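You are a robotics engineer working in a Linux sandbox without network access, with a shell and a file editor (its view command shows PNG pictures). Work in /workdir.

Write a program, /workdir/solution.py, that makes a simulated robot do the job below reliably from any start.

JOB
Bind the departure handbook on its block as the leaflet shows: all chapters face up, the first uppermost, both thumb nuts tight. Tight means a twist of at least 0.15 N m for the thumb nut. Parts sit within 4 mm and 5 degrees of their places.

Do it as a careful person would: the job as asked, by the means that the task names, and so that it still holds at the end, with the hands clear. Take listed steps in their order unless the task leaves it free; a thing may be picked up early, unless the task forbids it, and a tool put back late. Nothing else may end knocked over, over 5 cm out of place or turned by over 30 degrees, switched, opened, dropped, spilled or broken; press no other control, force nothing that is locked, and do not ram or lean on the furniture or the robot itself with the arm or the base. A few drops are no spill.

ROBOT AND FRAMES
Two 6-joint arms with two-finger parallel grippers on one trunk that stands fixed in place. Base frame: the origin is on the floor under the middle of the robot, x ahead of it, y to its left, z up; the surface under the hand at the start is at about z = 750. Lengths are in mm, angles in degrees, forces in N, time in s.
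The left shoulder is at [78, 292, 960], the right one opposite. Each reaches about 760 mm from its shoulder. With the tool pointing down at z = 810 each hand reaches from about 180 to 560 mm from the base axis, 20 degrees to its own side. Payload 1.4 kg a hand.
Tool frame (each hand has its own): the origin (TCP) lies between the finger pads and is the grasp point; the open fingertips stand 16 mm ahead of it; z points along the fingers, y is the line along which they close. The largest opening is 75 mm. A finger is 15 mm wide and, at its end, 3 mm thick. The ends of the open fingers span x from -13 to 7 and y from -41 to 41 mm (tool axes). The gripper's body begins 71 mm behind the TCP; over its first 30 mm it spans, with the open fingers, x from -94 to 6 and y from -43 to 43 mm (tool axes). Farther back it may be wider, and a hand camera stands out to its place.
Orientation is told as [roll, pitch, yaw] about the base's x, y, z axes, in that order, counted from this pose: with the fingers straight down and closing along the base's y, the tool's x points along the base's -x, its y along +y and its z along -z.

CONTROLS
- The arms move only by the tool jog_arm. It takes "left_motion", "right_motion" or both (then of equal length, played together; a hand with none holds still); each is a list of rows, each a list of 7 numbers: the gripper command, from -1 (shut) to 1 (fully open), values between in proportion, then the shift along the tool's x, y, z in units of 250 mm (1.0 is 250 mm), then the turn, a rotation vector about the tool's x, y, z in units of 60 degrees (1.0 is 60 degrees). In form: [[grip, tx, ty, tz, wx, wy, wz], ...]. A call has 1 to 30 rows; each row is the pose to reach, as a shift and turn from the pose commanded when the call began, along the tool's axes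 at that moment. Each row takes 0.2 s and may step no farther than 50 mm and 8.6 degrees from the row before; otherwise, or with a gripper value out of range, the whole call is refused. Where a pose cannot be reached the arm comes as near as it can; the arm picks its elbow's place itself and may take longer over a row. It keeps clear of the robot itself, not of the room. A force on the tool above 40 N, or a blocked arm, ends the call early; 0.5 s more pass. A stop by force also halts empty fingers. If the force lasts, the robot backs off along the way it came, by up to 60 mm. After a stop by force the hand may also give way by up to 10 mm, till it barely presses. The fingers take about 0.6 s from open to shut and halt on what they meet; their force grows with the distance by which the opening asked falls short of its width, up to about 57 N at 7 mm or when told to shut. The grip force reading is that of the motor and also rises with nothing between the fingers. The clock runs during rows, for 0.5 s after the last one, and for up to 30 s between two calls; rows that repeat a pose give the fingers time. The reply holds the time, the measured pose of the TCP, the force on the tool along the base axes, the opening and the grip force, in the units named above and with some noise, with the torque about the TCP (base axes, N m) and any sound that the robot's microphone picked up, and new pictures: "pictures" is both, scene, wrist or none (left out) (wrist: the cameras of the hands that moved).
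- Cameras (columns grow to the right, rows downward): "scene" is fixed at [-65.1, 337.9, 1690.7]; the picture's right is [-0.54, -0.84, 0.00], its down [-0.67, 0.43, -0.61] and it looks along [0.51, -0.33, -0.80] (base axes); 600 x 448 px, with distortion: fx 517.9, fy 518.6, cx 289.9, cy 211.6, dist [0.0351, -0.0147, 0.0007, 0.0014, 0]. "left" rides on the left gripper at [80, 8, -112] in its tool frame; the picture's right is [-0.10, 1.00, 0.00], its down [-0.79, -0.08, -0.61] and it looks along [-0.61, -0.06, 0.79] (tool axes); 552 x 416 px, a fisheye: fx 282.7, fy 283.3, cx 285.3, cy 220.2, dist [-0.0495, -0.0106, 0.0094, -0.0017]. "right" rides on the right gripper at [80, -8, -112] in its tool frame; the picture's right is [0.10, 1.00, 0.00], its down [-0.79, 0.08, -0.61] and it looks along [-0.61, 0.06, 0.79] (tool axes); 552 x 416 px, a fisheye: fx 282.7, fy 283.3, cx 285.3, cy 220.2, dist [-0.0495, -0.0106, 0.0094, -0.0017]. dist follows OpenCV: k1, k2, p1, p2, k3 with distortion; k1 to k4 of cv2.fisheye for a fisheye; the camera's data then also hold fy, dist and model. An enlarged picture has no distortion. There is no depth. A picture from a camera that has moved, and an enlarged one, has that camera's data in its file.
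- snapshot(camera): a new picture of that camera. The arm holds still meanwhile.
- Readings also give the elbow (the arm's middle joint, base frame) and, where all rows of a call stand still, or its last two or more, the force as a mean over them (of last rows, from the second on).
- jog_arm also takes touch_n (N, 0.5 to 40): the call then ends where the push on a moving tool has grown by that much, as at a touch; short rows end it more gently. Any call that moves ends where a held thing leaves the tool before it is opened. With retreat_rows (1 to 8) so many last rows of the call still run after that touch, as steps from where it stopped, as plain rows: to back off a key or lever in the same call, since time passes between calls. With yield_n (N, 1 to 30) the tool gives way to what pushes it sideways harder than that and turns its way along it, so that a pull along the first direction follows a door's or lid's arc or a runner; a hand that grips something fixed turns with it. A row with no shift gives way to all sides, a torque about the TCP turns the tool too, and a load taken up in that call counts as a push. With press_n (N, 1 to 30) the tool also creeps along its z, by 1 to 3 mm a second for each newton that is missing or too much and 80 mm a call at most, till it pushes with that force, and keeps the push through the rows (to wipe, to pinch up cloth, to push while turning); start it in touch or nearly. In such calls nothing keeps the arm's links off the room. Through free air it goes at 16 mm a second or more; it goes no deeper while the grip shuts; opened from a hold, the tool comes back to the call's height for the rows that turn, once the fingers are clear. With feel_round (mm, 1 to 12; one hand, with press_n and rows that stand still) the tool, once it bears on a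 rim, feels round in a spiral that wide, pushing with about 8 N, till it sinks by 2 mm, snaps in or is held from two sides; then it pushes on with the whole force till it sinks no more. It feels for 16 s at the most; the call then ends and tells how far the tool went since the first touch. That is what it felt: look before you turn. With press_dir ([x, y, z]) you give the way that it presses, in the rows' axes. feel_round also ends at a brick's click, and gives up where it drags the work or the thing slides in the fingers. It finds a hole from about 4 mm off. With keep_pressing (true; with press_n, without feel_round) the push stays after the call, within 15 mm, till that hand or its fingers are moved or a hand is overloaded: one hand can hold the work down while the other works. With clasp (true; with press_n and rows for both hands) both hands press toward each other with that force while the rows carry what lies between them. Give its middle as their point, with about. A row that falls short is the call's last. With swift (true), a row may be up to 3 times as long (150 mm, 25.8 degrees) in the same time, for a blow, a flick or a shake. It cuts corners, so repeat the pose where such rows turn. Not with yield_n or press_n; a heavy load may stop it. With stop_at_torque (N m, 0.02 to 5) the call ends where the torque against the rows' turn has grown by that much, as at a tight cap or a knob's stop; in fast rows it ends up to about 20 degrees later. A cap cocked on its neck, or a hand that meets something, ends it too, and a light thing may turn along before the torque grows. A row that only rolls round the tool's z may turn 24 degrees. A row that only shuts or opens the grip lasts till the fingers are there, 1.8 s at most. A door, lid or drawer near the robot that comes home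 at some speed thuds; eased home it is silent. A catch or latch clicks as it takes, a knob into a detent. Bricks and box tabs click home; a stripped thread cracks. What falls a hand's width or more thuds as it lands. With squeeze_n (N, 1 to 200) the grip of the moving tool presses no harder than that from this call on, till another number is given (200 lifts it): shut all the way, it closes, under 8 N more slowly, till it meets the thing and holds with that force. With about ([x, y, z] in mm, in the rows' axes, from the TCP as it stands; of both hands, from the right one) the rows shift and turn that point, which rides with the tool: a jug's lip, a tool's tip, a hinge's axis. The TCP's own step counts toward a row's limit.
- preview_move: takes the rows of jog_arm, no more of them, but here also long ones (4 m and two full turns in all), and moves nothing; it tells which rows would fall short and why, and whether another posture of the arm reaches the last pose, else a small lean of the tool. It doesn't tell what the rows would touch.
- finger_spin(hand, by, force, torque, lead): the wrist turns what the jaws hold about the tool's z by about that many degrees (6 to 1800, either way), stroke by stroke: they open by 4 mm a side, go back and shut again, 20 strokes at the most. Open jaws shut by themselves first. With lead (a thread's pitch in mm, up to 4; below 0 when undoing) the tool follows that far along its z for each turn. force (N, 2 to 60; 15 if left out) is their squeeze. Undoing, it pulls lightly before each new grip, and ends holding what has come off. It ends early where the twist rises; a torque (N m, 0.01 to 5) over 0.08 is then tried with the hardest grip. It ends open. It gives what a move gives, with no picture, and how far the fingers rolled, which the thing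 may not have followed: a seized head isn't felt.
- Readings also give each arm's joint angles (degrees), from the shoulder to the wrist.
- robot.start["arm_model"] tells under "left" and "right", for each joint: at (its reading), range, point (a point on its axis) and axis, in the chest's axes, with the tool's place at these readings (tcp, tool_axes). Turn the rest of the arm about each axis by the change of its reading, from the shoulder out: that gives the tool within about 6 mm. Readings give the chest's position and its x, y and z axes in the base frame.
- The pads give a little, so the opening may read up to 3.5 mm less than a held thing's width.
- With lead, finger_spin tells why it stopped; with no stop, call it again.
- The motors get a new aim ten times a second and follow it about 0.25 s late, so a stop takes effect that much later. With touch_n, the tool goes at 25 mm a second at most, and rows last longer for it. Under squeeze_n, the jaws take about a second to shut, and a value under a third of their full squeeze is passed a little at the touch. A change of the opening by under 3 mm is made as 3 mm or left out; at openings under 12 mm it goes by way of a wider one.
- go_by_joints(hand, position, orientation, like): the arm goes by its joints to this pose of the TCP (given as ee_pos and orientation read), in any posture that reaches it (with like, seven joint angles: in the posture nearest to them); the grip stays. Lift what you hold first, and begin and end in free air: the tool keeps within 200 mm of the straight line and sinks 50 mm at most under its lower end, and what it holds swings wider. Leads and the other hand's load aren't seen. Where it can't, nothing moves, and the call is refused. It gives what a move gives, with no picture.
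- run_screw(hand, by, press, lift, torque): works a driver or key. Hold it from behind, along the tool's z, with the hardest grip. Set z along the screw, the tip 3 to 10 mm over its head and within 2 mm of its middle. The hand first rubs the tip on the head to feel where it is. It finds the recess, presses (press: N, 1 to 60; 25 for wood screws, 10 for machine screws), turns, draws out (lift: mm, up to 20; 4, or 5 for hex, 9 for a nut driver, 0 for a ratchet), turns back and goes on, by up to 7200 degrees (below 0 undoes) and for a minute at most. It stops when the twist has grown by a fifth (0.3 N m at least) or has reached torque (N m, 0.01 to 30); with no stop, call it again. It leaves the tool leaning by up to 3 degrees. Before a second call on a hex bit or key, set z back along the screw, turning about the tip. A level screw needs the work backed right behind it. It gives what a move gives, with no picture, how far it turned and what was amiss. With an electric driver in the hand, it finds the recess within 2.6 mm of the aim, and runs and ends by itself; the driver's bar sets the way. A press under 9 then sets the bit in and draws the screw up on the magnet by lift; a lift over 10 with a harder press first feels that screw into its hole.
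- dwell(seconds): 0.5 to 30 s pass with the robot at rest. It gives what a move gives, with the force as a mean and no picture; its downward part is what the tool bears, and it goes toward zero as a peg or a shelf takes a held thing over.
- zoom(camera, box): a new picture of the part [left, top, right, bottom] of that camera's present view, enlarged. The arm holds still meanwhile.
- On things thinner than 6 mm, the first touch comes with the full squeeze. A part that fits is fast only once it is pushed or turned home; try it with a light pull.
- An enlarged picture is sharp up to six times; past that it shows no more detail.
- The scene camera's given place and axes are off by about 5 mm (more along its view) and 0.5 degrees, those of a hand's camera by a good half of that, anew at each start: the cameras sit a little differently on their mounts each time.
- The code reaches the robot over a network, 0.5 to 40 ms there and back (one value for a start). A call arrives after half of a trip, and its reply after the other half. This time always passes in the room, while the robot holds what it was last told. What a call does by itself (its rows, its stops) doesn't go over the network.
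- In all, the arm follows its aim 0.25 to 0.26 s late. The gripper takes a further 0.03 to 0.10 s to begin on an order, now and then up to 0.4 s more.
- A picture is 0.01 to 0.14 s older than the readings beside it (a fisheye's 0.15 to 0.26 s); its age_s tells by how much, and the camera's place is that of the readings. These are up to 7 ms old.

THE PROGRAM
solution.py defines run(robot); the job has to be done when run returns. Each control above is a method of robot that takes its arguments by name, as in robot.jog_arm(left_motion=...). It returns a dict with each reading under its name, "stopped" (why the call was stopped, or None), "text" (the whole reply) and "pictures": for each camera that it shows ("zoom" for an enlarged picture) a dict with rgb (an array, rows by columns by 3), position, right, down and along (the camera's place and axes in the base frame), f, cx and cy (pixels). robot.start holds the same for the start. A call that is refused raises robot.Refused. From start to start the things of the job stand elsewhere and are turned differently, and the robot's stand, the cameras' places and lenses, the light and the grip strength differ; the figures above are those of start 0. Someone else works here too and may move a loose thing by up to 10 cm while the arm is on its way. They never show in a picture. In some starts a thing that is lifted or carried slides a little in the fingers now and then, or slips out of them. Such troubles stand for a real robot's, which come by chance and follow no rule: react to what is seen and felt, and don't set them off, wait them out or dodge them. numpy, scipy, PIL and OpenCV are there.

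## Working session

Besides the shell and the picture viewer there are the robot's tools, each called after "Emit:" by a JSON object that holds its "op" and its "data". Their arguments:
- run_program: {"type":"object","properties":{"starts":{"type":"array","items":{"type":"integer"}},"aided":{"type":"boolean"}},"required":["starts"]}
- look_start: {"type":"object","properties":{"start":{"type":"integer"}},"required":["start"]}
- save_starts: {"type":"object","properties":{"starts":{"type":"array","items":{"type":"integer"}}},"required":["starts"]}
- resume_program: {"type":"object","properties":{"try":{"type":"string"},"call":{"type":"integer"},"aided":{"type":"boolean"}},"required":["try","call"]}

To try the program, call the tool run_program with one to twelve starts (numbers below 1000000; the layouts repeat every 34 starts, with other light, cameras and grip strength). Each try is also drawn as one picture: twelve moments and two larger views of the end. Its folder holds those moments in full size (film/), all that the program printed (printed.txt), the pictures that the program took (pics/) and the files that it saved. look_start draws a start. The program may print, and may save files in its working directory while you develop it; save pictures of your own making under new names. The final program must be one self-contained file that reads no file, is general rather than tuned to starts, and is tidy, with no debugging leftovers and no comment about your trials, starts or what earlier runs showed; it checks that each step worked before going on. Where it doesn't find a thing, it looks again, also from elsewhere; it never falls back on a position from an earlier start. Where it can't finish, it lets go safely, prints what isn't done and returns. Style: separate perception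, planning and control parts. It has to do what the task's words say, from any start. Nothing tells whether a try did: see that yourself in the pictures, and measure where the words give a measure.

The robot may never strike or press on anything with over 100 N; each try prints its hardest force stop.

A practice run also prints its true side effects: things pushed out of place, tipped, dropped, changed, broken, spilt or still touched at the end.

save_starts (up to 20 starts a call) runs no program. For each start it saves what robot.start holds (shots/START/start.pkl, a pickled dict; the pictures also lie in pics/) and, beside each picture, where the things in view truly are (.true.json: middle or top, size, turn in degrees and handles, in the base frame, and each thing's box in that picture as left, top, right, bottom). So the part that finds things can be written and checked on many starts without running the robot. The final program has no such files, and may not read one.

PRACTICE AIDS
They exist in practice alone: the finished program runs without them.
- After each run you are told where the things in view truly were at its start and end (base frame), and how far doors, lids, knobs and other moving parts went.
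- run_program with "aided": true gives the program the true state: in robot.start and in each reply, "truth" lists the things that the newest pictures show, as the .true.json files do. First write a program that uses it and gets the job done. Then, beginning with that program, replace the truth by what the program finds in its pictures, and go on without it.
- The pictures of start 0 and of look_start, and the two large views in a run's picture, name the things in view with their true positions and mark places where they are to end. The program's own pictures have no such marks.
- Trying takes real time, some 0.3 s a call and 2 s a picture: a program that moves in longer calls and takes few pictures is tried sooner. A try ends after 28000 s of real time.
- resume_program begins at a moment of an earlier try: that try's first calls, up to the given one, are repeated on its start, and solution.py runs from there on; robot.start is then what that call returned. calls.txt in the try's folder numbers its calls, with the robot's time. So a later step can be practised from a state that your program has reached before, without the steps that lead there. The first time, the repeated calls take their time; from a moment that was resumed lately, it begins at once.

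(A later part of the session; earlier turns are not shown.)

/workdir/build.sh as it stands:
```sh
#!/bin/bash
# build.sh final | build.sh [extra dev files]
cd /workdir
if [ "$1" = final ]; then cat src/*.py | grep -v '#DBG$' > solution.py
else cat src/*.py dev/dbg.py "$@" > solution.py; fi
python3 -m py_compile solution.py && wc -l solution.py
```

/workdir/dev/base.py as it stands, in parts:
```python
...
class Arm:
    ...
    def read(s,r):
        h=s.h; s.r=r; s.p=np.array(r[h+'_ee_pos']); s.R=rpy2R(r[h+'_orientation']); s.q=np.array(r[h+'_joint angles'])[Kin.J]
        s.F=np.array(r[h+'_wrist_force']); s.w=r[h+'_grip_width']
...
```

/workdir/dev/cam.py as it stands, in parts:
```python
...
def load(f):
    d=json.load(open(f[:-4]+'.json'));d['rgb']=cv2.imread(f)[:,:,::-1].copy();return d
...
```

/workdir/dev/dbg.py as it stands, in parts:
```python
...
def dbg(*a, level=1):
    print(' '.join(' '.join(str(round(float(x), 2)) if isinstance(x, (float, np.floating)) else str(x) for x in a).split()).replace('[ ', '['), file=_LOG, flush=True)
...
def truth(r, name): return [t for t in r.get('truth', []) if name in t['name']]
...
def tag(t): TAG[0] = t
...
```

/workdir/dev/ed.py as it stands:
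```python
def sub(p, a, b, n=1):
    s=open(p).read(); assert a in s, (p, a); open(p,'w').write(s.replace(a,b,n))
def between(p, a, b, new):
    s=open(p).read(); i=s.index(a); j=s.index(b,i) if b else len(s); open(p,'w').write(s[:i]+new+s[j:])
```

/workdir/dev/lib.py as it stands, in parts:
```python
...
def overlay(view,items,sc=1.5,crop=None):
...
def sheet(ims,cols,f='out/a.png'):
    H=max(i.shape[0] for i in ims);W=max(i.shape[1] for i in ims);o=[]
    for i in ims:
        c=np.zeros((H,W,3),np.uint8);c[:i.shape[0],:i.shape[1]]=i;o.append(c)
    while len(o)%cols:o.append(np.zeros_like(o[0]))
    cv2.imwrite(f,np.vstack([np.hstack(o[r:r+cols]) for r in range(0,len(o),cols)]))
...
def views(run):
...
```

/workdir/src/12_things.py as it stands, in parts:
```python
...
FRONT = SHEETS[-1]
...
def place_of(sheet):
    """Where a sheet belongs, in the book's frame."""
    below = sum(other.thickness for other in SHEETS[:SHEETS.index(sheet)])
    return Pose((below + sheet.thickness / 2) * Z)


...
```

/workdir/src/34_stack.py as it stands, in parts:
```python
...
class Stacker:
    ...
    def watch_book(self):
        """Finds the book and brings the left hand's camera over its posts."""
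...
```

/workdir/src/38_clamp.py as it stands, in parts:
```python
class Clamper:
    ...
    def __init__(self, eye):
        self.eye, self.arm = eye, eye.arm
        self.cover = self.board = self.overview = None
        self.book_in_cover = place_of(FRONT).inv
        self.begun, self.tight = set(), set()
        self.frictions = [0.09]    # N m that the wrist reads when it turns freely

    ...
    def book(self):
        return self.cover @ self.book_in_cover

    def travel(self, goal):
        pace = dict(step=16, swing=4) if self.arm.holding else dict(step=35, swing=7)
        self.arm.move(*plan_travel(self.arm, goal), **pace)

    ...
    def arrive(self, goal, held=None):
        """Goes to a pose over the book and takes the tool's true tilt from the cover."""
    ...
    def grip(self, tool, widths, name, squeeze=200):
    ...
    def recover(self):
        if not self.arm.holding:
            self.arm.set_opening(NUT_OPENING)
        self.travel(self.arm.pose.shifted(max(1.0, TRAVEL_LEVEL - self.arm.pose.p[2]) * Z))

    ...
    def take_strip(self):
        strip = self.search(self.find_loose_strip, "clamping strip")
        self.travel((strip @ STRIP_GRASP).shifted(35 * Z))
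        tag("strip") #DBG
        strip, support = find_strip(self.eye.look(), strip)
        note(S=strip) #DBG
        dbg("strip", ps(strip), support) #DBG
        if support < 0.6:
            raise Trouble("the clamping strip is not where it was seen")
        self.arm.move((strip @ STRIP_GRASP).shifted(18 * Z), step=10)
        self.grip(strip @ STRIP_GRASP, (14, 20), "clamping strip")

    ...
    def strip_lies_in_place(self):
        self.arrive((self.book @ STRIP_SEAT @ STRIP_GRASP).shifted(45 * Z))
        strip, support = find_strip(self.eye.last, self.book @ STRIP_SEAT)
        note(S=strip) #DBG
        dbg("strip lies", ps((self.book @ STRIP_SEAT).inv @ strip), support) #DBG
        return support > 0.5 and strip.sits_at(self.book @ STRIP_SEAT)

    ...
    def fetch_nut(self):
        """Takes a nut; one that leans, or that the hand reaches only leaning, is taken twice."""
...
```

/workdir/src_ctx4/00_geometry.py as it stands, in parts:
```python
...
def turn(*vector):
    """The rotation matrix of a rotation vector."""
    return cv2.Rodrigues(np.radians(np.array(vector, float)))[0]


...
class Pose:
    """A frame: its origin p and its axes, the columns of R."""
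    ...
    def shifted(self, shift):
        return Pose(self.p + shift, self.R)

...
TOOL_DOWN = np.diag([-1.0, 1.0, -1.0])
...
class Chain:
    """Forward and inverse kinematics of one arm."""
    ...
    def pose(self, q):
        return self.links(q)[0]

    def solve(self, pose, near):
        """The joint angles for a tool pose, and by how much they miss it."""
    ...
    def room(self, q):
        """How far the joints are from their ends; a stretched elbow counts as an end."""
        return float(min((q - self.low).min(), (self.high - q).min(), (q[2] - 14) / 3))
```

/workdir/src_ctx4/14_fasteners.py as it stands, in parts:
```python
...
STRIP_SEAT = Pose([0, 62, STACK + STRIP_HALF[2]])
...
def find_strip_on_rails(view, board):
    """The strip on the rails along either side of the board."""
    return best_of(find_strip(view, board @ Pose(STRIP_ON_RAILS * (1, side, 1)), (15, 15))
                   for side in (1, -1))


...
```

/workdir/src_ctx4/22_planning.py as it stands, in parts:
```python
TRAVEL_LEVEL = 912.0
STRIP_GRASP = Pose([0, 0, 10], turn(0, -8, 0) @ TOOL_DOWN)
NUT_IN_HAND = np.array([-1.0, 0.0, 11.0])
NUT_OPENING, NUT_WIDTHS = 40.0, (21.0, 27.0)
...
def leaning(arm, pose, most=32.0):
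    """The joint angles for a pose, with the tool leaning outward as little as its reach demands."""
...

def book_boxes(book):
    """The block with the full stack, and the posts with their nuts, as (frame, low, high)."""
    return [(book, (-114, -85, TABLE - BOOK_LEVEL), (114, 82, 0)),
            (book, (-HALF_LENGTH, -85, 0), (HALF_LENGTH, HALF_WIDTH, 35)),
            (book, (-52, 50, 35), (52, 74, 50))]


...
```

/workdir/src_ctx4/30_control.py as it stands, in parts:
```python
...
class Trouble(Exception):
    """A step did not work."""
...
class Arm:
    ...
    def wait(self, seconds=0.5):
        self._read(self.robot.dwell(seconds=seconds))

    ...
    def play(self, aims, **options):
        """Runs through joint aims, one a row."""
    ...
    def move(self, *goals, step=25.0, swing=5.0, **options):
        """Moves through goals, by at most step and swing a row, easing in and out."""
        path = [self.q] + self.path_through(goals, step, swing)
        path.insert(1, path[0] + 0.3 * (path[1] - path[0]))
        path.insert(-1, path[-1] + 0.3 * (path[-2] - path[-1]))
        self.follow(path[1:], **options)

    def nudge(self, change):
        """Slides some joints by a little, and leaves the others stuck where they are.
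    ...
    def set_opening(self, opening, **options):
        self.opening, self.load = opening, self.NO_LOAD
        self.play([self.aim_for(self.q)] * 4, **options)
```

```bash
cd /workdir && python3 - <<'E'
exec(open('dev/ed.py').read())
p='src/22_planning.py'
sub(p,"STRIP_GRASP = Pose([0, 0, 10], turn(0, -8, 0) @ TOOL_DOWN)\n","")
sub(p,"def book_boxes(book):",'''def plan_strip_grasp(arm, strip):
    """The tool's pose across the strip's middle, leaning along it as far as the reach demands."""
    for lean in range(8, 33, 4):
        grasp = Pose([0, 0, 10], turn(0, -lean, 0) @ TOOL_DOWN)
        q, miss = arm.solve((strip @ grasp).shifted((10, 0, 40)))
        if miss < 1 and arm.chain.room(q) > 3:
            return grasp
    raise Trouble("the clamping strip lies out of reach")


def book_boxes(book):''')
p='src/38_clamp.py'
sub(p,"self.cover = self.board = self.overview = None","self.cover = self.board = self.overview = self.strip_grasp = None")
between(p,"        self.travel((strip @ STRIP_GRASP)",'        tag("strip")','''        grasp = self.strip_grasp = plan_strip_grasp(self.arm, strip)
        self.travel((strip @ grasp).shifted(35 * Z))
''')
sub(p,"self.arm.move((strip @ STRIP_GRASP).shifted(18 * Z), step=10)","self.arm.move((strip @ grasp).shifted(18 * Z), step=10)")
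sub(p,"self.grip(strip @ STRIP_GRASP,","self.grip(strip @ grasp,")
sub(p,"        self.arrive((self.book @ STRIP_SEAT @ STRIP_GRASP).shifted(45 * Z))","        self.arrive(self.book @ STRIP_SEAT @ Pose(55 * Z, turn(0, -8, 0) @ TOOL_DOWN))")
s=open(p).read().replace("STRIP_GRASP","self.strip_grasp");open(p,'w').write(s)
sub('src/14_fasteners.py',"(1, side, 1)), (15, 15))","(1, side, 1)), (24, 24), range(-15, 16, 3))")
E
cat > dev/drop2.py <<'E'
# lets the strip and the nuts fall during the lift
import random
def HOOK(robot, S, C, steps):
    arm=C.arm;rnd=random.Random(int(robot.start['left_ee_pos'][0]*10))
    S.watch_book();C.cover=S.book@place_of(FRONT)
    def fall(name):
        h=rnd.uniform(40,110)
        arm.move(leaning(arm,arm.pose.shifted(h*Z)),step=16);arm.set_opening(arm.width+5);arm.wait(1)
        arm.set_opening(60);r=robot.snapshot(camera='left')
        dbg('DROPPED',name,round(h),[(t['centre'],t['yaw'],t['tilt']) for t in truth(r,name)])
    for k in range(8):
        try:
            if k<4:C.take_strip();fall('strip')
            else:C.fetch_nut();fall('nut')
        except Trouble as t:
            dbg('TROUBLE',t);C.recover()
    return []
E
./build.sh dev/drop2.py
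```

```text
1958 solution.py
```

Emit:
{"op": "run_program", "data": {"starts": [52,55,12,13,17], "aided": true}}

```text
start 52: the program ran to its end; ended at 235 s after 139 calls; force stops 0; side effects: none; picture: runs/032_start52/film.png
truly, at the start (base frame, mm): daily life chapter middle [490.0, -295.0, 835.0], turned 120.0 degrees; enrolment chapter middle [514.0, -177.0, 835.0], turned 109.0 degrees; insurance chapter middle [478.0, -354.0, 835.0], turned 95.0 degrees; bank chapter middle [502.0, -236.0, 835.0], turned 79.0 degrees; housing chapter middle [520.0, -148.0, 835.0], turned 62.0 degrees; flight chapter middle [484.0, -324.0, 835.0], turned 48.0 degrees; visa chapter middle [508.0, -207.0, 835.0], turned 37.0 degrees; front cover middle [496.0, -265.0, 830.0], turned 79.0 degrees; clamping strip middle [572.0, 355.0, 772.0], turned -62.0 degrees; thumb nut middle [453.0, 350.0, 762.0], turned -50.0 degrees; thumb nut middle [605.0, 416.0, 765.0], turned 24.0 degrees; back cover middle [508.0, 169.0, 835.0], turned -90.0 degrees; binding block middle [508.0, 170.0, 782.0], turned -90.0 degrees; chapter sorter middle [499.0, -251.0, 778.0], turned -101.0 degrees
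truly, at the end (base frame, mm): daily life chapter middle [490.0, -295.0, 835.0], turned 120.0 degrees; enrolment chapter middle [514.0, -177.0, 835.0], turned 109.0 degrees; insurance chapter middle [478.0, -354.0, 835.0], turned 95.0 degrees; bank chapter middle [502.0, -236.0, 835.0], turned 79.0 degrees; housing chapter middle [520.0, -148.0, 835.0], turned 62.0 degrees; flight chapter middle [484.0, -324.0, 835.0], turned 48.0 degrees; visa chapter middle [508.0, -207.0, 835.0], turned 37.0 degrees; front cover middle [496.0, -265.0, 830.0], turned 79.0 degrees; clamping strip middle [567.0, 352.0, 772.0], turned -63.0 degrees; thumb nut middle [555.0, 393.0, 765.0], turned -42.0 degrees; thumb nut middle [605.0, 416.0, 765.0], turned 24.0 degrees; back cover middle [508.0, 169.0, 835.0], turned -90.0 degrees; binding block middle [508.0, 170.0, 782.0], turned -90.0 degrees; chapter sorter middle [499.0, -251.0, 778.0], turned -101.0 degrees; fastener board middle [561.0, 377.0, 760.0], turned -62.0 degrees
The handbook is bound.

start 55: the program ran to its end; ended at 279 s after 157 calls; force stops 0; side effects: none; picture: runs/032_start55/film.png
truly, at the start (base frame, mm): daily life chapter middle [482.0, -243.0, 835.0], turned 125.0 degrees; enrolment chapter middle [496.0, -124.0, 835.0], turned 114.0 degrees; insurance chapter middle [475.0, -302.0, 835.0], turned 100.0 degrees; bank chapter middle [489.0, -183.0, 835.0], turned 83.0 degrees; housing chapter middle [499.0, -94.0, 835.0], turned 67.0 degrees; flight chapter middle [478.0, -273.0, 835.0], turned 53.0 degrees; visa chapter middle [492.0, -153.0, 835.0], turned 42.0 degrees; front cover middle [485.0, -213.0, 830.0], turned 83.0 degrees; clamping strip middle [548.0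, 373.0, 772.0], turned -89.0 degrees; thumb nut middle [448.0, 426.0, 765.0], turned -140.0 degrees; thumb nut middle [620.0, 468.0, 757.0], turned -60.0 degrees; back cover middle [508.0, 219.0, 835.0], turned -90.0 degrees; binding block middle [508.0, 220.0, 782.0], turned -90.0 degrees; chapter sorter middle [487.0, -198.0, 778.0], turned -97.0 degrees; fastener board middle [548.0, 398.0, 760.0], turned -89.0 degrees
truly, at the end (base frame, mm): daily life chapter middle [482.0, -243.0, 835.0], turned 125.0 degrees; enrolment chapter middle [496.0, -124.0, 835.0], turned 114.0 degrees; insurance chapter middle [475.0, -302.0, 835.0], turned 100.0 degrees; bank chapter middle [489.0, -183.0, 835.0], turned 83.0 degrees; housing chapter middle [499.0, -94.0, 835.0], turned 67.0 degrees; flight chapter middle [478.0, -273.0, 835.0], turned 53.0 degrees; visa chapter middle [492.0, -153.0, 835.0], turned 42.0 degrees; front cover middle [485.0, -213.0, 830.0], turned 83.0 degrees; clamping strip middle [548.0, 377.0, 772.0], turned -88.0 degrees; thumb nut middle [431.0, 439.0, 762.0], turned -26.0 degrees; thumb nut middle [553.0, 420.0, 765.0], turned -70.0 degrees; back cover middle [508.0, 219.0, 835.0], turned -90.0 degrees; binding block middle [508.0, 220.0, 782.0], turned -90.0 degrees; chapter sorter middle [487.0, -198.0, 778.0], turned -97.0 degrees; fastener board middle [548.0, 398.0, 760.0], turned -89.0 degrees
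The handbook is bound.

start 12: the program ran to its end; ended at 249 s after 146 calls; force stops 0; side effects: none; picture: runs/032_start12/film.png
truly, at the start (base frame, mm): daily life chapter middle [423.0, -239.0, 835.0], turned 138.0 degrees; enrolment chapter middle [410.0, -120.0, 835.0], turned 127.0 degrees; insurance chapter middle [429.0, -299.0, 835.0], turned 113.0 degrees; bank chapter middle [416.0, -180.0, 835.0], turned 96.0 degrees; housing chapter middle [406.0, -90.0, 835.0], turned 80.0 degrees; flight chapter middle [426.0, -269.0, 835.0], turned 66.0 degrees; visa chapter middle [413.0, -150.0, 835.0], turned 55.0 degrees; front cover middle [420.0, -210.0, 830.0], turned 96.0 degrees; clamping strip middle [445.0, 393.0, 772.0], turned -100.0 degrees; thumb nut middle [379.0, 465.0, 765.0], turned 90.0 degrees; thumb nut middle [468.0, 467.0, 765.0], turned -50.0 degrees; back cover middle [408.0, 219.0, 835.0], turned -90.0 degrees; binding block middle [408.0, 220.0, 782.0], turned -90.0 degrees; chapter sorter middle [418.0, -195.0, 778.0], turned -84.0 degrees; fastener board middle [449.0, 417.0, 760.0], turned -100.0 degrees
truly, at the end (base frame, mm): daily life chapter middle [423.0, -239.0, 835.0], turned 138.0 degrees; enrolment chapter middle [410.0, -120.0, 835.0], turned 127.0 degrees; insurance chapter middle [429.0, -299.0, 835.0], turned 113.0 degrees; bank chapter middle [416.0, -180.0, 835.0], turned 96.0 degrees; housing chapter middle [406.0, -90.0, 835.0], turned 80.0 degrees; flight chapter middle [426.0, -269.0, 835.0], turned 66.0 degrees; visa chapter middle [413.0, -150.0, 835.0], turned 55.0 degrees; front cover middle [420.0, -210.0, 830.0], turned 96.0 degrees; clamping strip middle [440.0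, 393.0, 772.0], turned -100.0 degrees; thumb nut middle [487.0, 419.0, 765.0], turned 106.0 degrees; thumb nut middle [481.0, 478.0, 762.0], turned -9.0 degrees; back cover middle [408.0, 219.0, 835.0], turned -90.0 degrees; binding block middle [408.0, 220.0, 782.0], turned -90.0 degrees; chapter sorter middle [418.0, -195.0, 778.0], turned -84.0 degrees; fastener board middle [450.0, 417.0, 760.0], turned -100.0 degrees
The handbook is bound.

start 13: the program ran to its end; ended at 196 s after 122 calls; force stops 0; side effects: none; picture: runs/032_start13/film.png
truly, at the start (base frame, mm): daily life chapter middle [470.0, -342.0, 835.0], turned 126.0 degrees; enrolment chapter middle [483.0, -223.0, 835.0], turned 115.0 degrees; insurance chapter middle [464.0, -402.0, 835.0], turned 100.0 degrees; bank chapter middle [477.0, -283.0, 835.0], turned 84.0 degrees; housing chapter middle [486.0, -193.0, 835.0], turned 67.0 degrees; flight chapter middle [467.0, -372.0, 835.0], turned 53.0 degrees; visa chapter middle [480.0, -253.0, 835.0], turned 42.0 degrees; front cover middle [474.0, -313.0, 830.0], turned 84.0 degrees; clamping strip middle [514.0, 277.0, 772.0], turned -90.0 degrees; thumb nut middle [551.0, 323.0, 765.0], turned -21.0 degrees; thumb nut middle [518.0, 378.0, 757.0], turned -151.0 degrees; back cover middle [458.0, 119.0, 835.0], turned -90.0 degrees; binding block middle [458.0, 120.0, 782.0], turned -90.0 degrees; chapter sorter middle [475.0, -298.0, 778.0], turned -96.0 degrees; fastener board middle [515.0, 302.0, 760.0], turned -90.0 degrees
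truly, at the end (base frame, mm): daily life chapter middle [470.0, -342.0, 835.0], turned 126.0 degrees; enrolment chapter middle [483.0, -223.0, 835.0], turned 115.0 degrees; insurance chapter middle [464.0, -402.0, 835.0], turned 100.0 degrees; bank chapter middle [477.0, -283.0, 835.0], turned 84.0 degrees; housing chapter middle [486.0, -193.0, 835.0], turned 67.0 degrees; flight chapter middle [467.0, -372.0, 835.0], turned 53.0 degrees; visa chapter middle [480.0, -253.0, 835.0], turned 42.0 degrees; front cover middle [474.0, -313.0, 830.0], turned 84.0 degrees; clamping strip middle [508.0, 283.0, 772.0], turned -88.0 degrees; thumb nut middle [551.0, 323.0, 765.0], turned -21.0 degrees; thumb nut middle [489.0, 404.0, 762.0], turned -131.0 degrees; back cover middle [458.0, 119.0, 835.0], turned -90.0 degrees; binding block middle [458.0, 120.0, 782.0], turned -90.0 degrees; chapter sorter middle [475.0, -298.0, 778.0], turned -96.0 degrees; fastener board middle [515.0, 302.0, 760.0], turned -90.0 degrees
The handbook is bound.

start 17: the program ran to its end; ended at 198 s after 120 calls; force stops 0; side effects: none; picture: runs/032_start17/film.png
truly, at the start (base frame, mm): daily life chapter middle [457.0, -198.0, 835.0], turned 137.0 degrees; enrolment chapter middle [446.0, -78.0, 835.0], turned 126.0 degrees; insurance chapter middle [463.0, -258.0, 835.0], turned 112.0 degrees; bank chapter middle [452.0, -138.0, 835.0], turned 96.0 degrees; housing chapter middle [443.0, -49.0, 835.0], turned 79.0 degrees; flight chapter middle [460.0, -228.0, 835.0], turned 65.0 degrees; visa chapter middle [449.0, -108.0, 835.0], turned 54.0 degrees; front cover middle [455.0, -168.0, 830.0], turned 96.0 degrees; clamping strip middle [394.0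, 450.0, 772.0], turned -81.0 degrees; thumb nut middle [327.0, 517.0, 765.0], turned 141.0 degrees; thumb nut middle [410.0, 391.0, 757.0], turned 56.0 degrees; back cover middle [408.0, 269.0, 835.0], turned -90.0 degrees; binding block middle [408.0, 270.0, 782.0], turned -90.0 degrees; fastener board middle [390.0, 475.0, 760.0], turned -81.0 degrees; chapter sorter middle [453.0, -154.0, 778.0], turned -84.0 degrees; leaflet middle [707.0, 264.0, 883.0], turned -93.0 degrees
truly, at the end (base frame, mm): daily life chapter middle [457.0, -198.0, 835.0], turned 137.0 degrees; enrolment chapter middle [446.0, -78.0, 835.0], turned 126.0 degrees; insurance chapter middle [463.0, -258.0, 835.0], turned 112.0 degrees; bank chapter middle [452.0, -138.0, 835.0], turned 96.0 degrees; housing chapter middle [443.0, -49.0, 835.0], turned 79.0 degrees; flight chapter middle [460.0, -228.0, 835.0], turned 65.0 degrees; visa chapter middle [449.0, -108.0, 835.0], turned 54.0 degrees; front cover middle [455.0, -168.0, 830.0], turned 96.0 degrees; clamping strip middle [392.0, 447.0, 772.0], turned -81.0 degrees; thumb nut middle [327.0, 517.0, 765.0], turned 141.0 degrees; thumb nut middle [343.0, 398.0, 757.0], turned -43.0 degrees; back cover middle [408.0, 269.0, 835.0], turned -90.0 degrees; binding block middle [408.0, 270.0, 782.0], turned -90.0 degrees; chapter sorter middle [453.0, -154.0, 778.0], turned -84.0 degrees; fastener board middle [390.0, 475.0, 760.0], turned -81.0 degrees; leaflet middle [707.0, 264.0, 883.0], turned -93.0 degrees
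The handbook is bound.
```

```bash
cd /workdir && for d in runs/032*; do echo "# $d"; grep "DROPPED\|TROUBLE\|yaw\|REPLY" $d/log.txt | grep -v thud| sed 's/\.0\b//g' | grep -v "DROPPED strip.*772\]" | cut -c1-130; done
```

```text
# runs/032_start12
nut [468.15 471.39 767. ] 2.2 0.95 yaw 39.89 lean 0
DROPPED nut 48 [([379, 465, 765], 90, 0), ([481, 478, 762], -9, 88)]
nut [376.64 480.39 756.34] 30.72 0.53 yaw 113.99 lean 0
TROUBLE the fingers missed the thumb nut
nut [389.11 471.24 755.24] 31.97 0.5 yaw 106.1 lean 0
nut [487.09 424.73 766.66] 1.84 0.85 yaw 40.8 lean 0
DROPPED nut 51 [([487, 419, 765], 108, 0), ([481, 478, 762], -9, 88)]
nut [487.65 423.28 768.32] 1.71 0.95 yaw 96.22 lean 0
DROPPED nut 109 [([487, 419, 765], 106, 0), ([481, 478, 762], -9, 88)]
# runs/032_start13
nut [517.99 380.35 758.65] 1.91 0.99 yaw 90.14 lean 0
DROPPED nut 76 [([551, 323, 765], -21, 0), ([521, 390, 757], 120, 180)]
nut [520.55 392.48 760.17] 1.77 0.94 yaw 62.56 lean 0
DROPPED nut 81 [([551, 323, 765], -21, 0), ([524, 406, 757], -56, 0)]
nut [523.67 408.56 758.6 ] 2.05 0.98 yaw 47.15 lean 0
DROPPED nut 44 [([551, 323, 765], -21, 0), ([491, 396, 757], -10, 0)]
nut [489.96 399.1 758.69] 1.96 0.99 yaw 52.64 lean 0
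DROPPED nut 85 [([551, 323, 765], -21, 0), ([489, 404, 762], -131, 86)]
# runs/032_start17
nut [409.22 392.21 758.66] 0.99 0.91 yaw 72.75 lean 0
DROPPED nut 51 [([327, 517, 765], 141, 0), ([388, 383, 757], 154, 180)]
nut [386.52 384.47 764.25] 29.53 0.78 yaw 72.8 lean 0
TROUBLE the fingers missed the thumb nut
nut [378.9 392.09 764.8 ] 56.21 0.69 yaw 101.76 lean 0
TROUBLE the fingers missed the thumb nut
nut [379.56 386.57 762.13] 1.6 0.63 yaw 101.39 lean 0
DROPPED nut 46 [([327, 517, 765], 141, 0), ([343, 398, 757], -43, 0)]
# runs/032_start52
nut [453.56 350.21 764.1 ] 22.72 1 yaw 29.91 lean 0
nut [544.16 392.24 766.1 ] 3.28 0.96 yaw 56.68 lean 1.25
DROPPED nut 53 [([546, 392, 765], -45, 0), ([605, 416, 765], 24, 0)]
nut [549.3 391.62 766.47] 2.75 0.93 yaw 68.01 lean 1
DROPPED nut 46 [([553, 392, 765], -43, 0), ([605, 416, 765], 24, 0)]
nut [555.74 391.88 765.48] 2.49 0.9 yaw 79.43 lean 0.75
DROPPED nut 50 [([550, 391, 765], -43, 0), ([605, 416, 765], 24, 0)]
nut [552.62 391.02 766.34] 2.72 0.94 yaw 73.63 lean 1
DROPPED nut 85 [([555, 393, 765], -42, 0), ([605, 416, 765], 24, 0)]
# runs/032_start55
nut [444.87 427.27 766.66] 0.6 0.89 yaw 29.84 lean 0
DROPPED nut 79 [([449, 424, 765], -139, 0), ([620, 468, 757], -60, 0)]
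nut [626.98 465.5 766.09] 1.48 0.91 yaw -93.09 lean 9
TROUBLE the fingers missed the thumb nut
nut [445.2 426.23 766.54] 0.99 0.95 yaw 35.43 lean 0
DROPPED nut 91 [([431, 439, 762], -26, 86), ([622, 468, 757], -60, 0)]
nut [628.91 466.31 766.39] 1.2 0.86 yaw -93.12 lean 9.5
nut [526.92 430.51 765.8 ] 1.12 0.94 yaw 48.92 lean 0
DROPPED nut 83 [([431, 439, 762], -26, 86), ([553, 420, 765], -70, 0)]
```

```bash
cd /workdir && cat > dev/t20.py <<'E'
exec(open('/workdir/dev/lib.py').read())
ims=[]
for r,ks in (('032_start12',(1,2)),('032_start13',(0,1)),('032_start17',(1,2,3)),('032_start55',(1,))):
    V=views(r);I=[i for i,v in enumerate(V) if v.tag=='nut' and 'S' in v.n]
    for k in ks:
        v=V[I[k]];w=V[I[k]-1]
        ims.append(np.hstack([overlay(w,[],1,(v.n['S'].p,(300,300))),cv2.resize(overlay(v,[(nut_model,v.n['S'])],1),(300,300),interpolation=cv2.INTER_AREA)]))
sheet(ims,2)
E
python3 dev/t20.py
```

```text
(no output)
```

View /workdir/out/a.png

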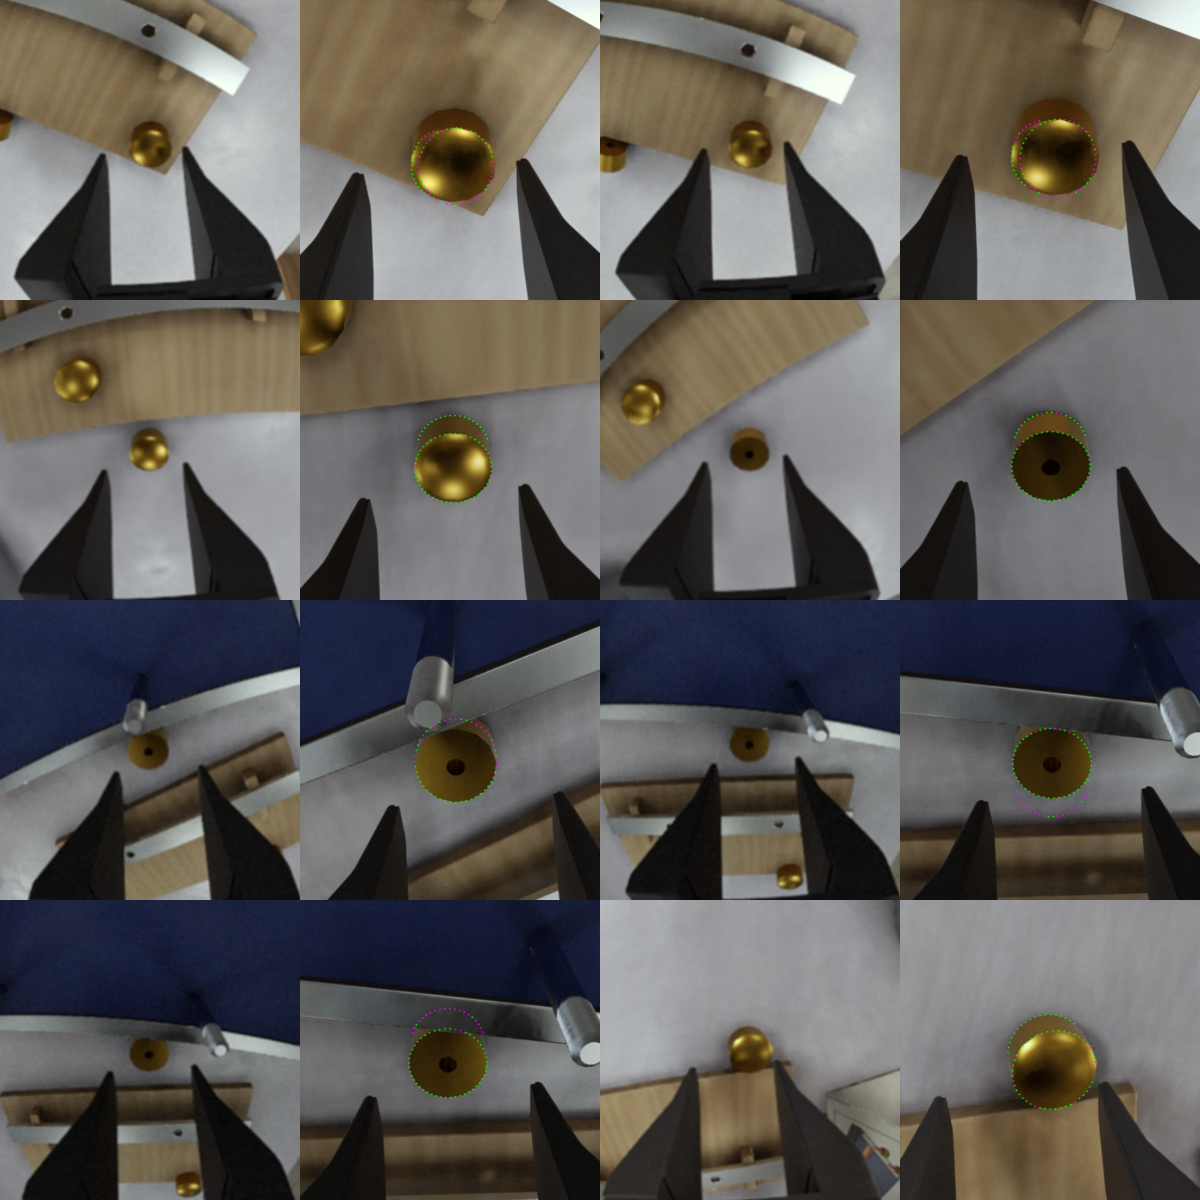

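```bash
cd /workdir; grep -A12 "yaw -93" runs/032_start55/log.txt | cut -c1-170 | grep -v "^spots\|^board"; grep -B3 "yaw 113.99" runs/032_start12/log.txt | cut -c1-150
```

```text
nut [626.98 465.5 766.09] 1.48 0.91 yaw -93.09 lean 9.0
trim [-6.6 -1.2 -10.9 -0.3 1.7 -0.1] [0. 0.34 1.36 0. 0. 0. ] [0.12 -0.16 3.13 0.02 0.35 0.1 ]
trim [6.1 1.4 4.1 -0.1 -1.3 0.1] [-0.13 0. -0.73 -0.68 -0.37 -0.21] [-0.12 0.02 -4.59 0.21 -0.33 -0.36]
trim [-12. -2.3 -20.3 -0.7 3.1 0.1] [0. 0.54 2.63 0. 0. 0.2 ] [0.15 0.2 4.15 0.01 0.17 0.01]
trim [5.4 2.1 4.2 0. -1.2 0.5] [-0.1 -0. -0.69 -0.68 0. 0.32] [-0.13 -0.38 0.11 -1.66 0.09 0.34]
trim [-1.5 -1. -0.6 -0.4 0.6 -0.1] [0. 0. 0. 0.48 -0.22 -0.21] [0.16 -0.5 1.46 0.35 -0.03 -0.29]
trim [3.8 1.9 2.6 -0.2 -0.6 0.4] [-0.19 -0. -0.46 -0.47 -0.28 0. ] [-0.05 0.12 -3.23 0.34 -0.37 0.1 ]
shut 0.0 [0.9 11.2 -14.2] [-2.4 0.6 0.2]
TROUBLE the fingers missed the thumb nut
nut [449.65 427.91 770.18] 11.67 0.96
--
nut [628.91 466.31 766.39] 1.2 0.86 yaw -93.12 lean 9.5
trim [0.9 1.3 2.5 -0.1 -0.3 0.2] [-0.1 -0. -0.49 0.18 0. 0.2 ] [-0.09 -0.45 -0.52 0.14 -0.02 -0.08]
trim [-2. -0.1 -4.7 -0.2 0.5 0.2] [0. 0.47 0. 0. 0. 0.42] [0.07 0.34 -0.65 0.32 0.06 0.27]
trim [-2.2 0.4 -4.5 -0.2 0.5 -0. ] [-0.07 0. 0.9 -0.41 0. 0. ] [0.02 0.6 -0.6 -0.3 0.02 -0.02]
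trim [-4. 0.1 -2.2 -0.3 0.8 -0. ] [-0.08 0. 0.27 0.62 0. 0.13] [0.02 -0.47 1.3 0.9 0.15 0.19]
trim [3.7 1.4 1. -0.1 -0.9 -0.1] [-0.12 0. 0. -0.95 -0.2 0. ] [-0.22 -0.07 -0.63 -1.62 -0.17 -0.06]
trim [-5.3 -2.2 -4.7 -0.4 1.3 -0.4] [0. 0. 0.65 0.78 -0.31 -0.38] [0.07 0.11 0.87 -0.21 -0.14 -0.62]
shut 23.2 [5.1 17.7 -20. ] [-3.6 1.2 0.2]
nut [526.92 430.51 765.8 ] 1.12 0.94 yaw 48.92 lean 0.0
trim [-1.7 -0.4 -4.7 -0.3 0.4 0.1] [0. 0.57 0. 0. 0. 0. ] [0.01 0.9 0.2 -0.02 0.04 0.04]
trim [2.1 0.7 3.4 -0. -0.6 0.1] [0. -0.43 0. -0.16 0. 0. ] [0.01 -0.14 -0.26 0.45 0.09 0.01]
trim [2.3 0.6 1.1 -0.1 -0.7 0.1] [-0.11 0. -0.3 -0.21 -0.32 0. ] [-0.06 -0.14 -0.12 -0.53 -0.33 0.02]
spots [(array([382., 468., 761.]), 0.91), (array([482., 478., 761.]), 0.76), (array([532., 460., 761.]), 0.32), (array([534., 350., 761.]), 0.3)]
nut [381.07 468.69 755.36] 12.15 0.76
spots [(array([377., 479., 755.]), 0.8), (array([381., 457., 755.]), 0.06), (array([401., 489., 755.]), -0.13), (array([401., 467., 755.]), -0.16)]
nut [376.64 480.39 756.34] 30.72 0.53 yaw 113.99 lean 0.0
```

```bash
cd /workdir && cat > dev/t21.py <<'E'
exec(open('/workdir/dev/lib.py').read())
P=pickle.load(open('runs/032_start55/plays.pkl','rb'))
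ch=Chain(pickle.load(open('shots/21/start.pkl','rb')),'left')
print(ch.low,ch.high)
n=0
for i,(h,a,q,k) in enumerate(P):
    if q[2]<32 and n<22: n+=1;print(i,len(a),'aim',a[-1],'min3',a[:,2].min().round(1),'q',q,'lag',(a[-1]-q)[1:4])
E
python3 dev/t21.py
```

```text
[-148.  -88.    2.  -88.    2. -118.] [173. 118. 175.  88. 178. 118.]
62 25 aim [ -11.     78.34   23.68   68.96   93.17 -104.27] min3 22.6 q [ -11.05   76.8    23.78   70.67   93.73 -103.29] lag [ 1.54 -0.1  -1.71]
63 6 aim [ -11.29   76.69   26.33   64.92   93.99 -105.42] min3 24.9 q [ -11.17   76.87   25.89   66.05   93.98 -104.61] lag [-0.18  0.44 -1.13]
64 7 aim [ -11.16   80.3    23.88   63.95   93.12 -105.19] min3 23.9 q [ -11.21   78.13   24.78   64.6    93.72 -104.85] lag [ 2.18 -0.9  -0.64]
65 8 aim [ -11.12   80.43   26.63   64.95   93.79 -104.82] min3 24.1 q [ -11.09   77.97   27.91   64.62   94.07 -104.76] lag [ 2.46 -1.29  0.33]
66 8 aim [ -11.49   78.01   25.51   62.95   92.6  -105.78] min3 25.5 q [ -11.2    77.98   23.32   64.83   93.74 -105.12] lag [ 0.02  2.18 -1.88]
67 8 aim [ -11.13   80.72   26.01   65.18   93.79 -104.  ] min3 22.9 q [ -11.06   78.18   27.47   64.85   93.91 -105.11] lag [ 2.54 -1.47  0.34]
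68 8 aim [ -11.44   78.36   25.68   63.02   93.96 -103.7 ] min3 25.7 q [ -11.19   77.8    27.58   63.19   94.   -104.76] lag [ 0.56 -1.91 -0.17]
69 8 aim [ -11.1    77.97   26.88   65.69   92.65 -105.68] min3 26.3 q [ -11.03   77.3    29.04   63.54   93.97 -105.06] lag [ 0.68 -2.16  2.15]
70 8 aim [ -11.49   77.47   27.33   62.54   92.44 -104.85] min3 27.3 q [ -11.08   77.42   25.81   63.88   93.6  -104.95] lag [ 0.05  1.51 -1.34]
71 4 aim [ -11.05   77.59   25.44   64.68   93.59 -104.74] min3 25.4 q [ -11.02   77.32   25.51   63.94   93.7  -105.05] lag [ 0.27 -0.08  0.75]
72 4 aim [ -10.99   77.49   25.14   64.74   93.69 -104.84] min3 25.1 q [ -10.97   77.94   22.97   65.34   93.8  -104.98] lag [-0.44  2.17 -0.6 ]
73 8 aim [ -10.88   71.47   24.88   68.6    94.16 -104.95] min3 23.1 q [ -10.89   73.46   24.23   69.35   93.88 -105.03] lag [-1.99  0.65 -0.75]
74 4 aim [ -10.86   73.64   24.13   69.8    93.87 -104.82] min3 24.1 q [ -10.92   73.33   24.74   69.09   93.81 -105.03] lag [ 0.31 -0.61  0.7 ]
75 9 aim [ -10.78   65.85   22.98   74.11   94.19 -105.05] min3 22.5 q [ -10.9    66.17   19.71   74.82   94.02 -105.01] lag [-0.32  3.27 -0.7 ]
86 25 aim [ -11.04   78.48   23.27   68.85   93.12 -104.4 ] min3 22.5 q [ -11.02   76.97   21.73   70.48   93.75 -103.47] lag [ 1.5   1.54 -1.63]
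87 6 aim [ -11.47   79.33   23.65   65.95   93.92 -105.59] min3 22.5 q [ -11.22   78.57   22.82   68.35   93.9  -104.64] lag [ 0.76  0.83 -2.4 ]
88 6 aim [ -11.24   79.75   26.12   62.6    93.23 -105.76] min3 23.9 q [ -11.1    78.94   25.76   64.39   93.88 -105.  ] lag [ 0.82  0.35 -1.79]
89 8 aim [ -11.54   78.2    24.14   65.68   93.9  -104.13] min3 24.1 q [ -11.19   78.49   25.24   64.53   93.87 -105.08] lag [-0.29 -1.1   1.15]
90 5 aim [ -11.17   80.03   24.96   64.14   93.89 -103.74] min3 25.0 q [ -11.12   78.83   24.59   64.86   93.92 -104.81] lag [ 1.19  0.37 -0.71]
91 8 aim [ -11.54   78.16   26.03   62.52   93.94 -104.75] min3 24.3 q [ -11.1    79.43   23.99   64.55   93.94 -104.83] lag [-1.27  2.04 -2.03]
92 8 aim [ -11.58   78.75   24.95   66.29   93.97 -103.7 ] min3 22.3 q [ -11.08   78.96   25.28   65.45   94.1  -104.64] lag [-0.2  -0.34  0.84]
93 8 aim [ -11.64   78.28   24.68   62.49   92.71 -104.6 ] min3 24.7 q [ -11.29   78.89   24.65   63.83   93.93 -104.69] lag [-0.61  0.03 -1.34]
```

```bash
cd /workdir && cat > dev/e16.py <<'E'
def HOOK(robot, S, C, steps):
    arm=C.arm
    for j2,j6 in ((66,-104),(66,100),(55,100)):
        for j3 in (40,33,28,24,20):
            q=np.array([10,j2,j3,66,93,j6.__float__()]) if False else np.array([10,j2,j3,66,93,j6],float)
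            q[1]-=0.5*(j3-24)
            try:
                arm.move(q);o=[arm.q[2]]
                for k in range(3):arm.wait(.5);o.append(arm.q[2])
                for k in range(3):arm.play([arm.aim]*2);o.append(arm.q[2])
                n=[]
                for d in (-.7,-.7,.7,.7):
                    b=arm.q;arm.nudge(d*np.eye(6)[2]);n.append((arm.q-b)[2])
                dbg(j2,j6,j3,'aim',arm.aim[2],np.array(o),'nudges',np.array(n))
            except Trouble as t:dbg('TROUBLE',t)
    return []
E
./build.sh dev/e16.py
```

```text
1957 solution.py
```

Emit:
{"op": "run_program", "data": {"starts": [55]}}

```text
start 55: the program ran to its end; ended at 225 s after 170 calls; force stops 0; side effects: none; picture: runs/033_start55/film.png
truly, at the start (base frame, mm): daily life chapter middle [482.0, -243.0, 835.0], turned 125.0 degrees; enrolment chapter middle [496.0, -124.0, 835.0], turned 114.0 degrees; insurance chapter middle [475.0, -302.0, 835.0], turned 100.0 degrees; bank chapter middle [489.0, -183.0, 835.0], turned 83.0 degrees; housing chapter middle [499.0, -94.0, 835.0], turned 67.0 degrees; flight chapter middle [478.0, -273.0, 835.0], turned 53.0 degrees; visa chapter middle [492.0, -153.0, 835.0], turned 42.0 degrees; front cover middle [485.0, -213.0, 830.0], turned 83.0 degrees; clamping strip middle [548.0, 373.0, 772.0], turned -89.0 degrees; thumb nut middle [448.0, 426.0, 765.0], turned -140.0 degrees; thumb nut middle [620.0, 468.0, 757.0], turned -60.0 degrees; back cover middle [508.0, 219.0, 835.0], turned -90.0 degrees; binding block middle [508.0, 220.0, 782.0], turned -90.0 degrees; chapter sorter middle [487.0, -198.0, 778.0], turned -97.0 degrees; fastener board middle [548.0, 398.0, 760.0], turned -89.0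 degrees
truly, at the end (base frame, mm): daily life chapter middle [482.0, -243.0, 835.0], turned 125.0 degrees; enrolment chapter middle [496.0, -124.0, 835.0], turned 114.0 degrees; insurance chapter middle [475.0, -302.0, 835.0], turned 100.0 degrees; bank chapter middle [489.0, -183.0, 835.0], turned 83.0 degrees; housing chapter middle [499.0, -94.0, 835.0], turned 67.0 degrees; flight chapter middle [478.0, -273.0, 835.0], turned 53.0 degrees; visa chapter middle [492.0, -153.0, 835.0], turned 42.0 degrees; front cover middle [485.0, -213.0, 830.0], turned 83.0 degrees; clamping strip middle [548.0, 373.0, 772.0], turned -89.0 degrees; thumb nut middle [448.0, 426.0, 765.0], turned -140.0 degrees; thumb nut middle [620.0, 468.0, 757.0], turned -60.0 degrees; back cover middle [508.0, 219.0, 835.0], turned -90.0 degrees; binding block middle [508.0, 220.0, 782.0], turned -90.0 degrees; chapter sorter middle [487.0, -198.0, 778.0], turned -97.0 degrees; fastener board middle [548.0, 398.0, 760.0], turned -89.0 degrees
The handbook is bound.
```

```bash
cd /workdir && cat runs/033_start55/log.txt
```

```text
66 -104 40 aim 40.21 [40.6 40.6 40.6 40.6 40.6 40.6 40.6] nudges [-1.4 -1.67 1.54 0.61]
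66 -104 33 aim 31.54 [32.37 32.41 32.41 32.41 32.41 32.41 32.41] nudges [-1.28 -2.41 1.37 1.23]
66 -104 28 aim 28.37 [28.45 28.45 28.45 28.45 28.45 28.45 28.45] nudges [0. -2.93 1.71 0.97]
66 -104 24 aim 24.03 [23.53 23.53 23.53 23.53 23.53 23.53 23.53] nudges [-0.6 0.22 -0.51 1.16]
66 -104 20 aim 15.21 [22.78 22.68 22.68 22.68 22.68 22.68 22.68] nudges [-5.11 -6.41 3.08 7.65]
66 100 40 aim 39.57 [39.32 39.32 39.32 39.32 39.32 39.32 39.32] nudges [-1.11 -1.08 1.05 1.02]
66 100 33 aim 32.26 [33.74 33.74 33.74 33.74 33.74 33.74 33.74] nudges [-3. -1.81 2.11 1.66]
66 100 28 aim 24.59 [25.96 25.96 25.96 25.96 25.96 25.96 25.96] nudges [-4.37 -1.99 3.46 1.78]
66 100 24 aim 24.98 [21.1 21.1 21.1 21.1 21.1 21.1 21.1] nudges [0.66 -1.51 3.16 2.27]
66 100 20 aim 21.72 [20.7 20.7 20.7 20.7 20.7 20.7 20.7] nudges [-1.4 -0.64 2.1 0.93]
55 100 40 aim 39.68 [39.79 39.79 39.79 39.79 39.79 39.79 39.79] nudges [-2.06 -0.34 1.24 1.12]
55 100 33 aim 33.82 [33.45 33.45 33.45 33.45 33.45 33.45 33.45] nudges [0.07 -1.93 1.5 0.27]
55 100 28 aim 27.46 [27.38 27.38 27.38 27.38 27.38 27.38 27.38] nudges [-0.07 -2.91 1.88 2.44]
55 100 24 aim 18.7 [21.52 21.83 21.83 21.83 21.83 21.83 21.83] nudges [-2.9 -8.77 7.03 4.01]
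55 100 20 aim 23.15 [20.7 20.7 20.7 20.7 20.7 20.7 20.7] nudges [-0.94 -1.15 3.59 1.07]
```

```bash
cd /workdir && cat > dev/e16.py <<'E'
def HOOK(robot, S, C, steps):
    arm=C.arm
    for j3 in (60,40,30,24):
        q=np.array([10,62,j3,66,93,100],float)
        q[1]-=0.5*(j3-24)
        arm.move(q,learn=False);dbg('---',j3)
        for d in (0,-1,-2,-3,-2,-1,0,1,2,3,0):
            arm.play([q+d*np.eye(6)[2]]*3)
            dbg(d,'mine',(arm.q-q)[1:4].round(1),'told',(np.array(arm.reply['left_joint angles'])[Chain.JOINTS]-q)[1:4].round(1),[l for l in arm.reply['text'].split('\n') if 'allow' in l][:1] if d==3 else '')
    return []
E
./build.sh dev/e16.py
```

```text
1951 solution.py
```

Emit:
{"op": "run_program", "data": {"starts": [55]}}

```text
start 55: the program ran to its end; ended at 68 s after 52 calls; force stops 0; side effects: none; picture: runs/034_start55/film.png
truly, at the start (base frame, mm): daily life chapter middle [482.0, -243.0, 835.0], turned 125.0 degrees; enrolment chapter middle [496.0, -124.0, 835.0], turned 114.0 degrees; insurance chapter middle [475.0, -302.0, 835.0], turned 100.0 degrees; bank chapter middle [489.0, -183.0, 835.0], turned 83.0 degrees; housing chapter middle [499.0, -94.0, 835.0], turned 67.0 degrees; flight chapter middle [478.0, -273.0, 835.0], turned 53.0 degrees; visa chapter middle [492.0, -153.0, 835.0], turned 42.0 degrees; front cover middle [485.0, -213.0, 830.0], turned 83.0 degrees; clamping strip middle [548.0, 373.0, 772.0], turned -89.0 degrees; thumb nut middle [448.0, 426.0, 765.0], turned -140.0 degrees; thumb nut middle [620.0, 468.0, 757.0], turned -60.0 degrees; back cover middle [508.0, 219.0, 835.0], turned -90.0 degrees; binding block middle [508.0, 220.0, 782.0], turned -90.0 degrees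; chapter sorter middle [487.0, -198.0, 778.0], turned -97.0 degrees; fastener board middle [548.0, 398.0, 760.0], turned -89.0 degrees
truly, at the end (base frame, mm): daily life chapter middle [482.0, -243.0, 835.0], turned 125.0 degrees; enrolment chapter middle [496.0, -124.0, 835.0], turned 114.0 degrees; insurance chapter middle [475.0, -302.0, 835.0], turned 100.0 degrees; bank chapter middle [489.0, -183.0, 835.0], turned 83.0 degrees; housing chapter middle [499.0, -94.0, 835.0], turned 67.0 degrees; flight chapter middle [478.0, -273.0, 835.0], turned 53.0 degrees; visa chapter middle [492.0, -153.0, 835.0], turned 42.0 degrees; front cover middle [485.0, -213.0, 830.0], turned 83.0 degrees; clamping strip middle [548.0, 373.0, 772.0], turned -89.0 degrees; thumb nut middle [448.0, 426.0, 765.0], turned -140.0 degrees; thumb nut middle [620.0, 468.0, 757.0], turned -60.0 degrees; back cover middle [508.0, 219.0, 835.0], turned -90.0 degrees; binding block middle [508.0, 220.0, 782.0], turned -90.0 degrees; chapter sorter middle [487.0, -198.0, 778.0], turned -97.0 degrees; fastener board middle [548.0, 398.0, 760.0], turned -89.0 degrees
The handbook is bound.
```

```bash
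cd /workdir && cat runs/034_start55/log.txt
```

```text
--- 60
0 mine [-0.2 0.1 0.6] told [-0.2 0. 0.6]
-1 mine [-0.2 -0.1 0.6] told [-0.2 0. 0.5]
-2 mine [-0.3 -0.7 0.4] told [-0.2 -0.9 0.5]
-3 mine [-0.3 -1.9 0.5] told [-0.2 -1.9 0.5]
-2 mine [-0.3 -1.9 0.5] told [-0.2 -1.9 0.5]
-1 mine [-0.3 -1.7 0.4] told [-0.2 -1.9 0.5]
0 mine [-0.2 -0.8 0.5] told [-0.2 -0.9 0.6]
1 mine [-0.2 0.8 0.6] told [-0.1 0.7 0.6]
2 mine [-0.2 1.8 0.6] told [-0.1 1.8 0.6]
3 mine [-0.1 2.9 0.6] told [-0.1 2.9 0.6] ["left joints allow a turn about the tool's z of: [80.0, -10.0]"]
0 mine [-0.1 1. 0.6] told [-0.2 1. 0.6]
--- 40
0 mine [0.5 0.1 -0.5] told [0.5 0.2 -0.5]
-1 mine [0.4 -0.4 -0.5] told [0.4 -0.3 -0.6]
-2 mine [0.3 -0.8 -0.6] told [0.4 -0.8 -0.6]
-3 mine [0.3 -1.2 -0.5] told [0.3 -1.1 -0.6]
-2 mine [0.3 -1.2 -0.6] told [0.3 -1.2 -0.6]
-1 mine [0.2 -0.9 -0.7] told [0.4 -1.3 -0.5]
0 mine [0.4 1. -0.5] told [0.5 0.8 -0.4]
1 mine [0.5 0.8 -0.3] told [0.5 0.8 -0.4]
2 mine [0.5 1.8 -0.5] told [0.6 1.6 -0.4]
3 mine [0.7 2.9 -0.2] told [0.6 2.9 -0.3] ["left joints allow a turn about the tool's z of: [20.0, -10.0]"]
0 mine [0.5 0.9 -0.4] told [0.5 1. -0.5]
--- 30
0 mine [-0.4 2.7 -0.2] told [-0.3 2.5 -0.1]
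-1 mine [-0.9 0. -0.8] told [-0.7 -0.3 -0.6]
-2 mine [-0.3 -0.5 -0.1] told [-0.5 -0.1 -0.3]
-3 mine [-0.7 -0.9 -0.4] told [-0.8 -0.7 -0.6]
-2 mine [-0.8 -0.4 -0.6] told [-0.6 -0.8 -0.4]
-1 mine [-0.5 0.3 -0.3] told [-0.5 0.2 -0.3]
0 mine [-0.8 -0.6 -0.5] told [-0.7 -0.9 -0.4]
1 mine [-0.5 2.6 -0.2] told [-0.4 2.5 -0.1]
2 mine [-0.4 2.7 -0.2] told [-0.3 2.4 -0.1]
3 mine [-0.3 3.2 -0. ] told [-0.3 3.3 -0.1] ["left joints allow a turn about the tool's z of: [10.0, -10.0]"]
0 mine [-0.4 1.8 -0.2] told [-0.5 1.9 -0.3]
--- 24
0 mine [0.1 -1.1 0.7] told [0.6 -1.9 1.1]
-1 mine [-0. -3.3 0.5] told [0.6 -4.6 1.2]
-2 mine [0.9 -5.1 1.6] told [0.6 -4.5 1.2]
-3 mine [0.8 -5.8 1.4] told [1.1 -6.5 1.8]
-2 mine [0.5 1.2 -0.5] told [0.6 1. -0.4]
-1 mine [1. 0.3 0.1] told [0.9 0.5 -0.1]
0 mine [0.7 0.9 -0.2] told [0.7 0.9 -0.3]
1 mine [0.2 -1.7 0.4] told [0.6 -2.5 0.8]
2 mine [0.7 -0.2 1. ] told [0.8 -0.3 1. ]
3 mine [1. 2.1 1.3] told [1.3 1.6 1.5] ["left joints allow a turn about the tool's z of: [0.0, -10.0]"]
0 mine [1.3 2.1 0.5] told [1.2 2.3 0.4]
```

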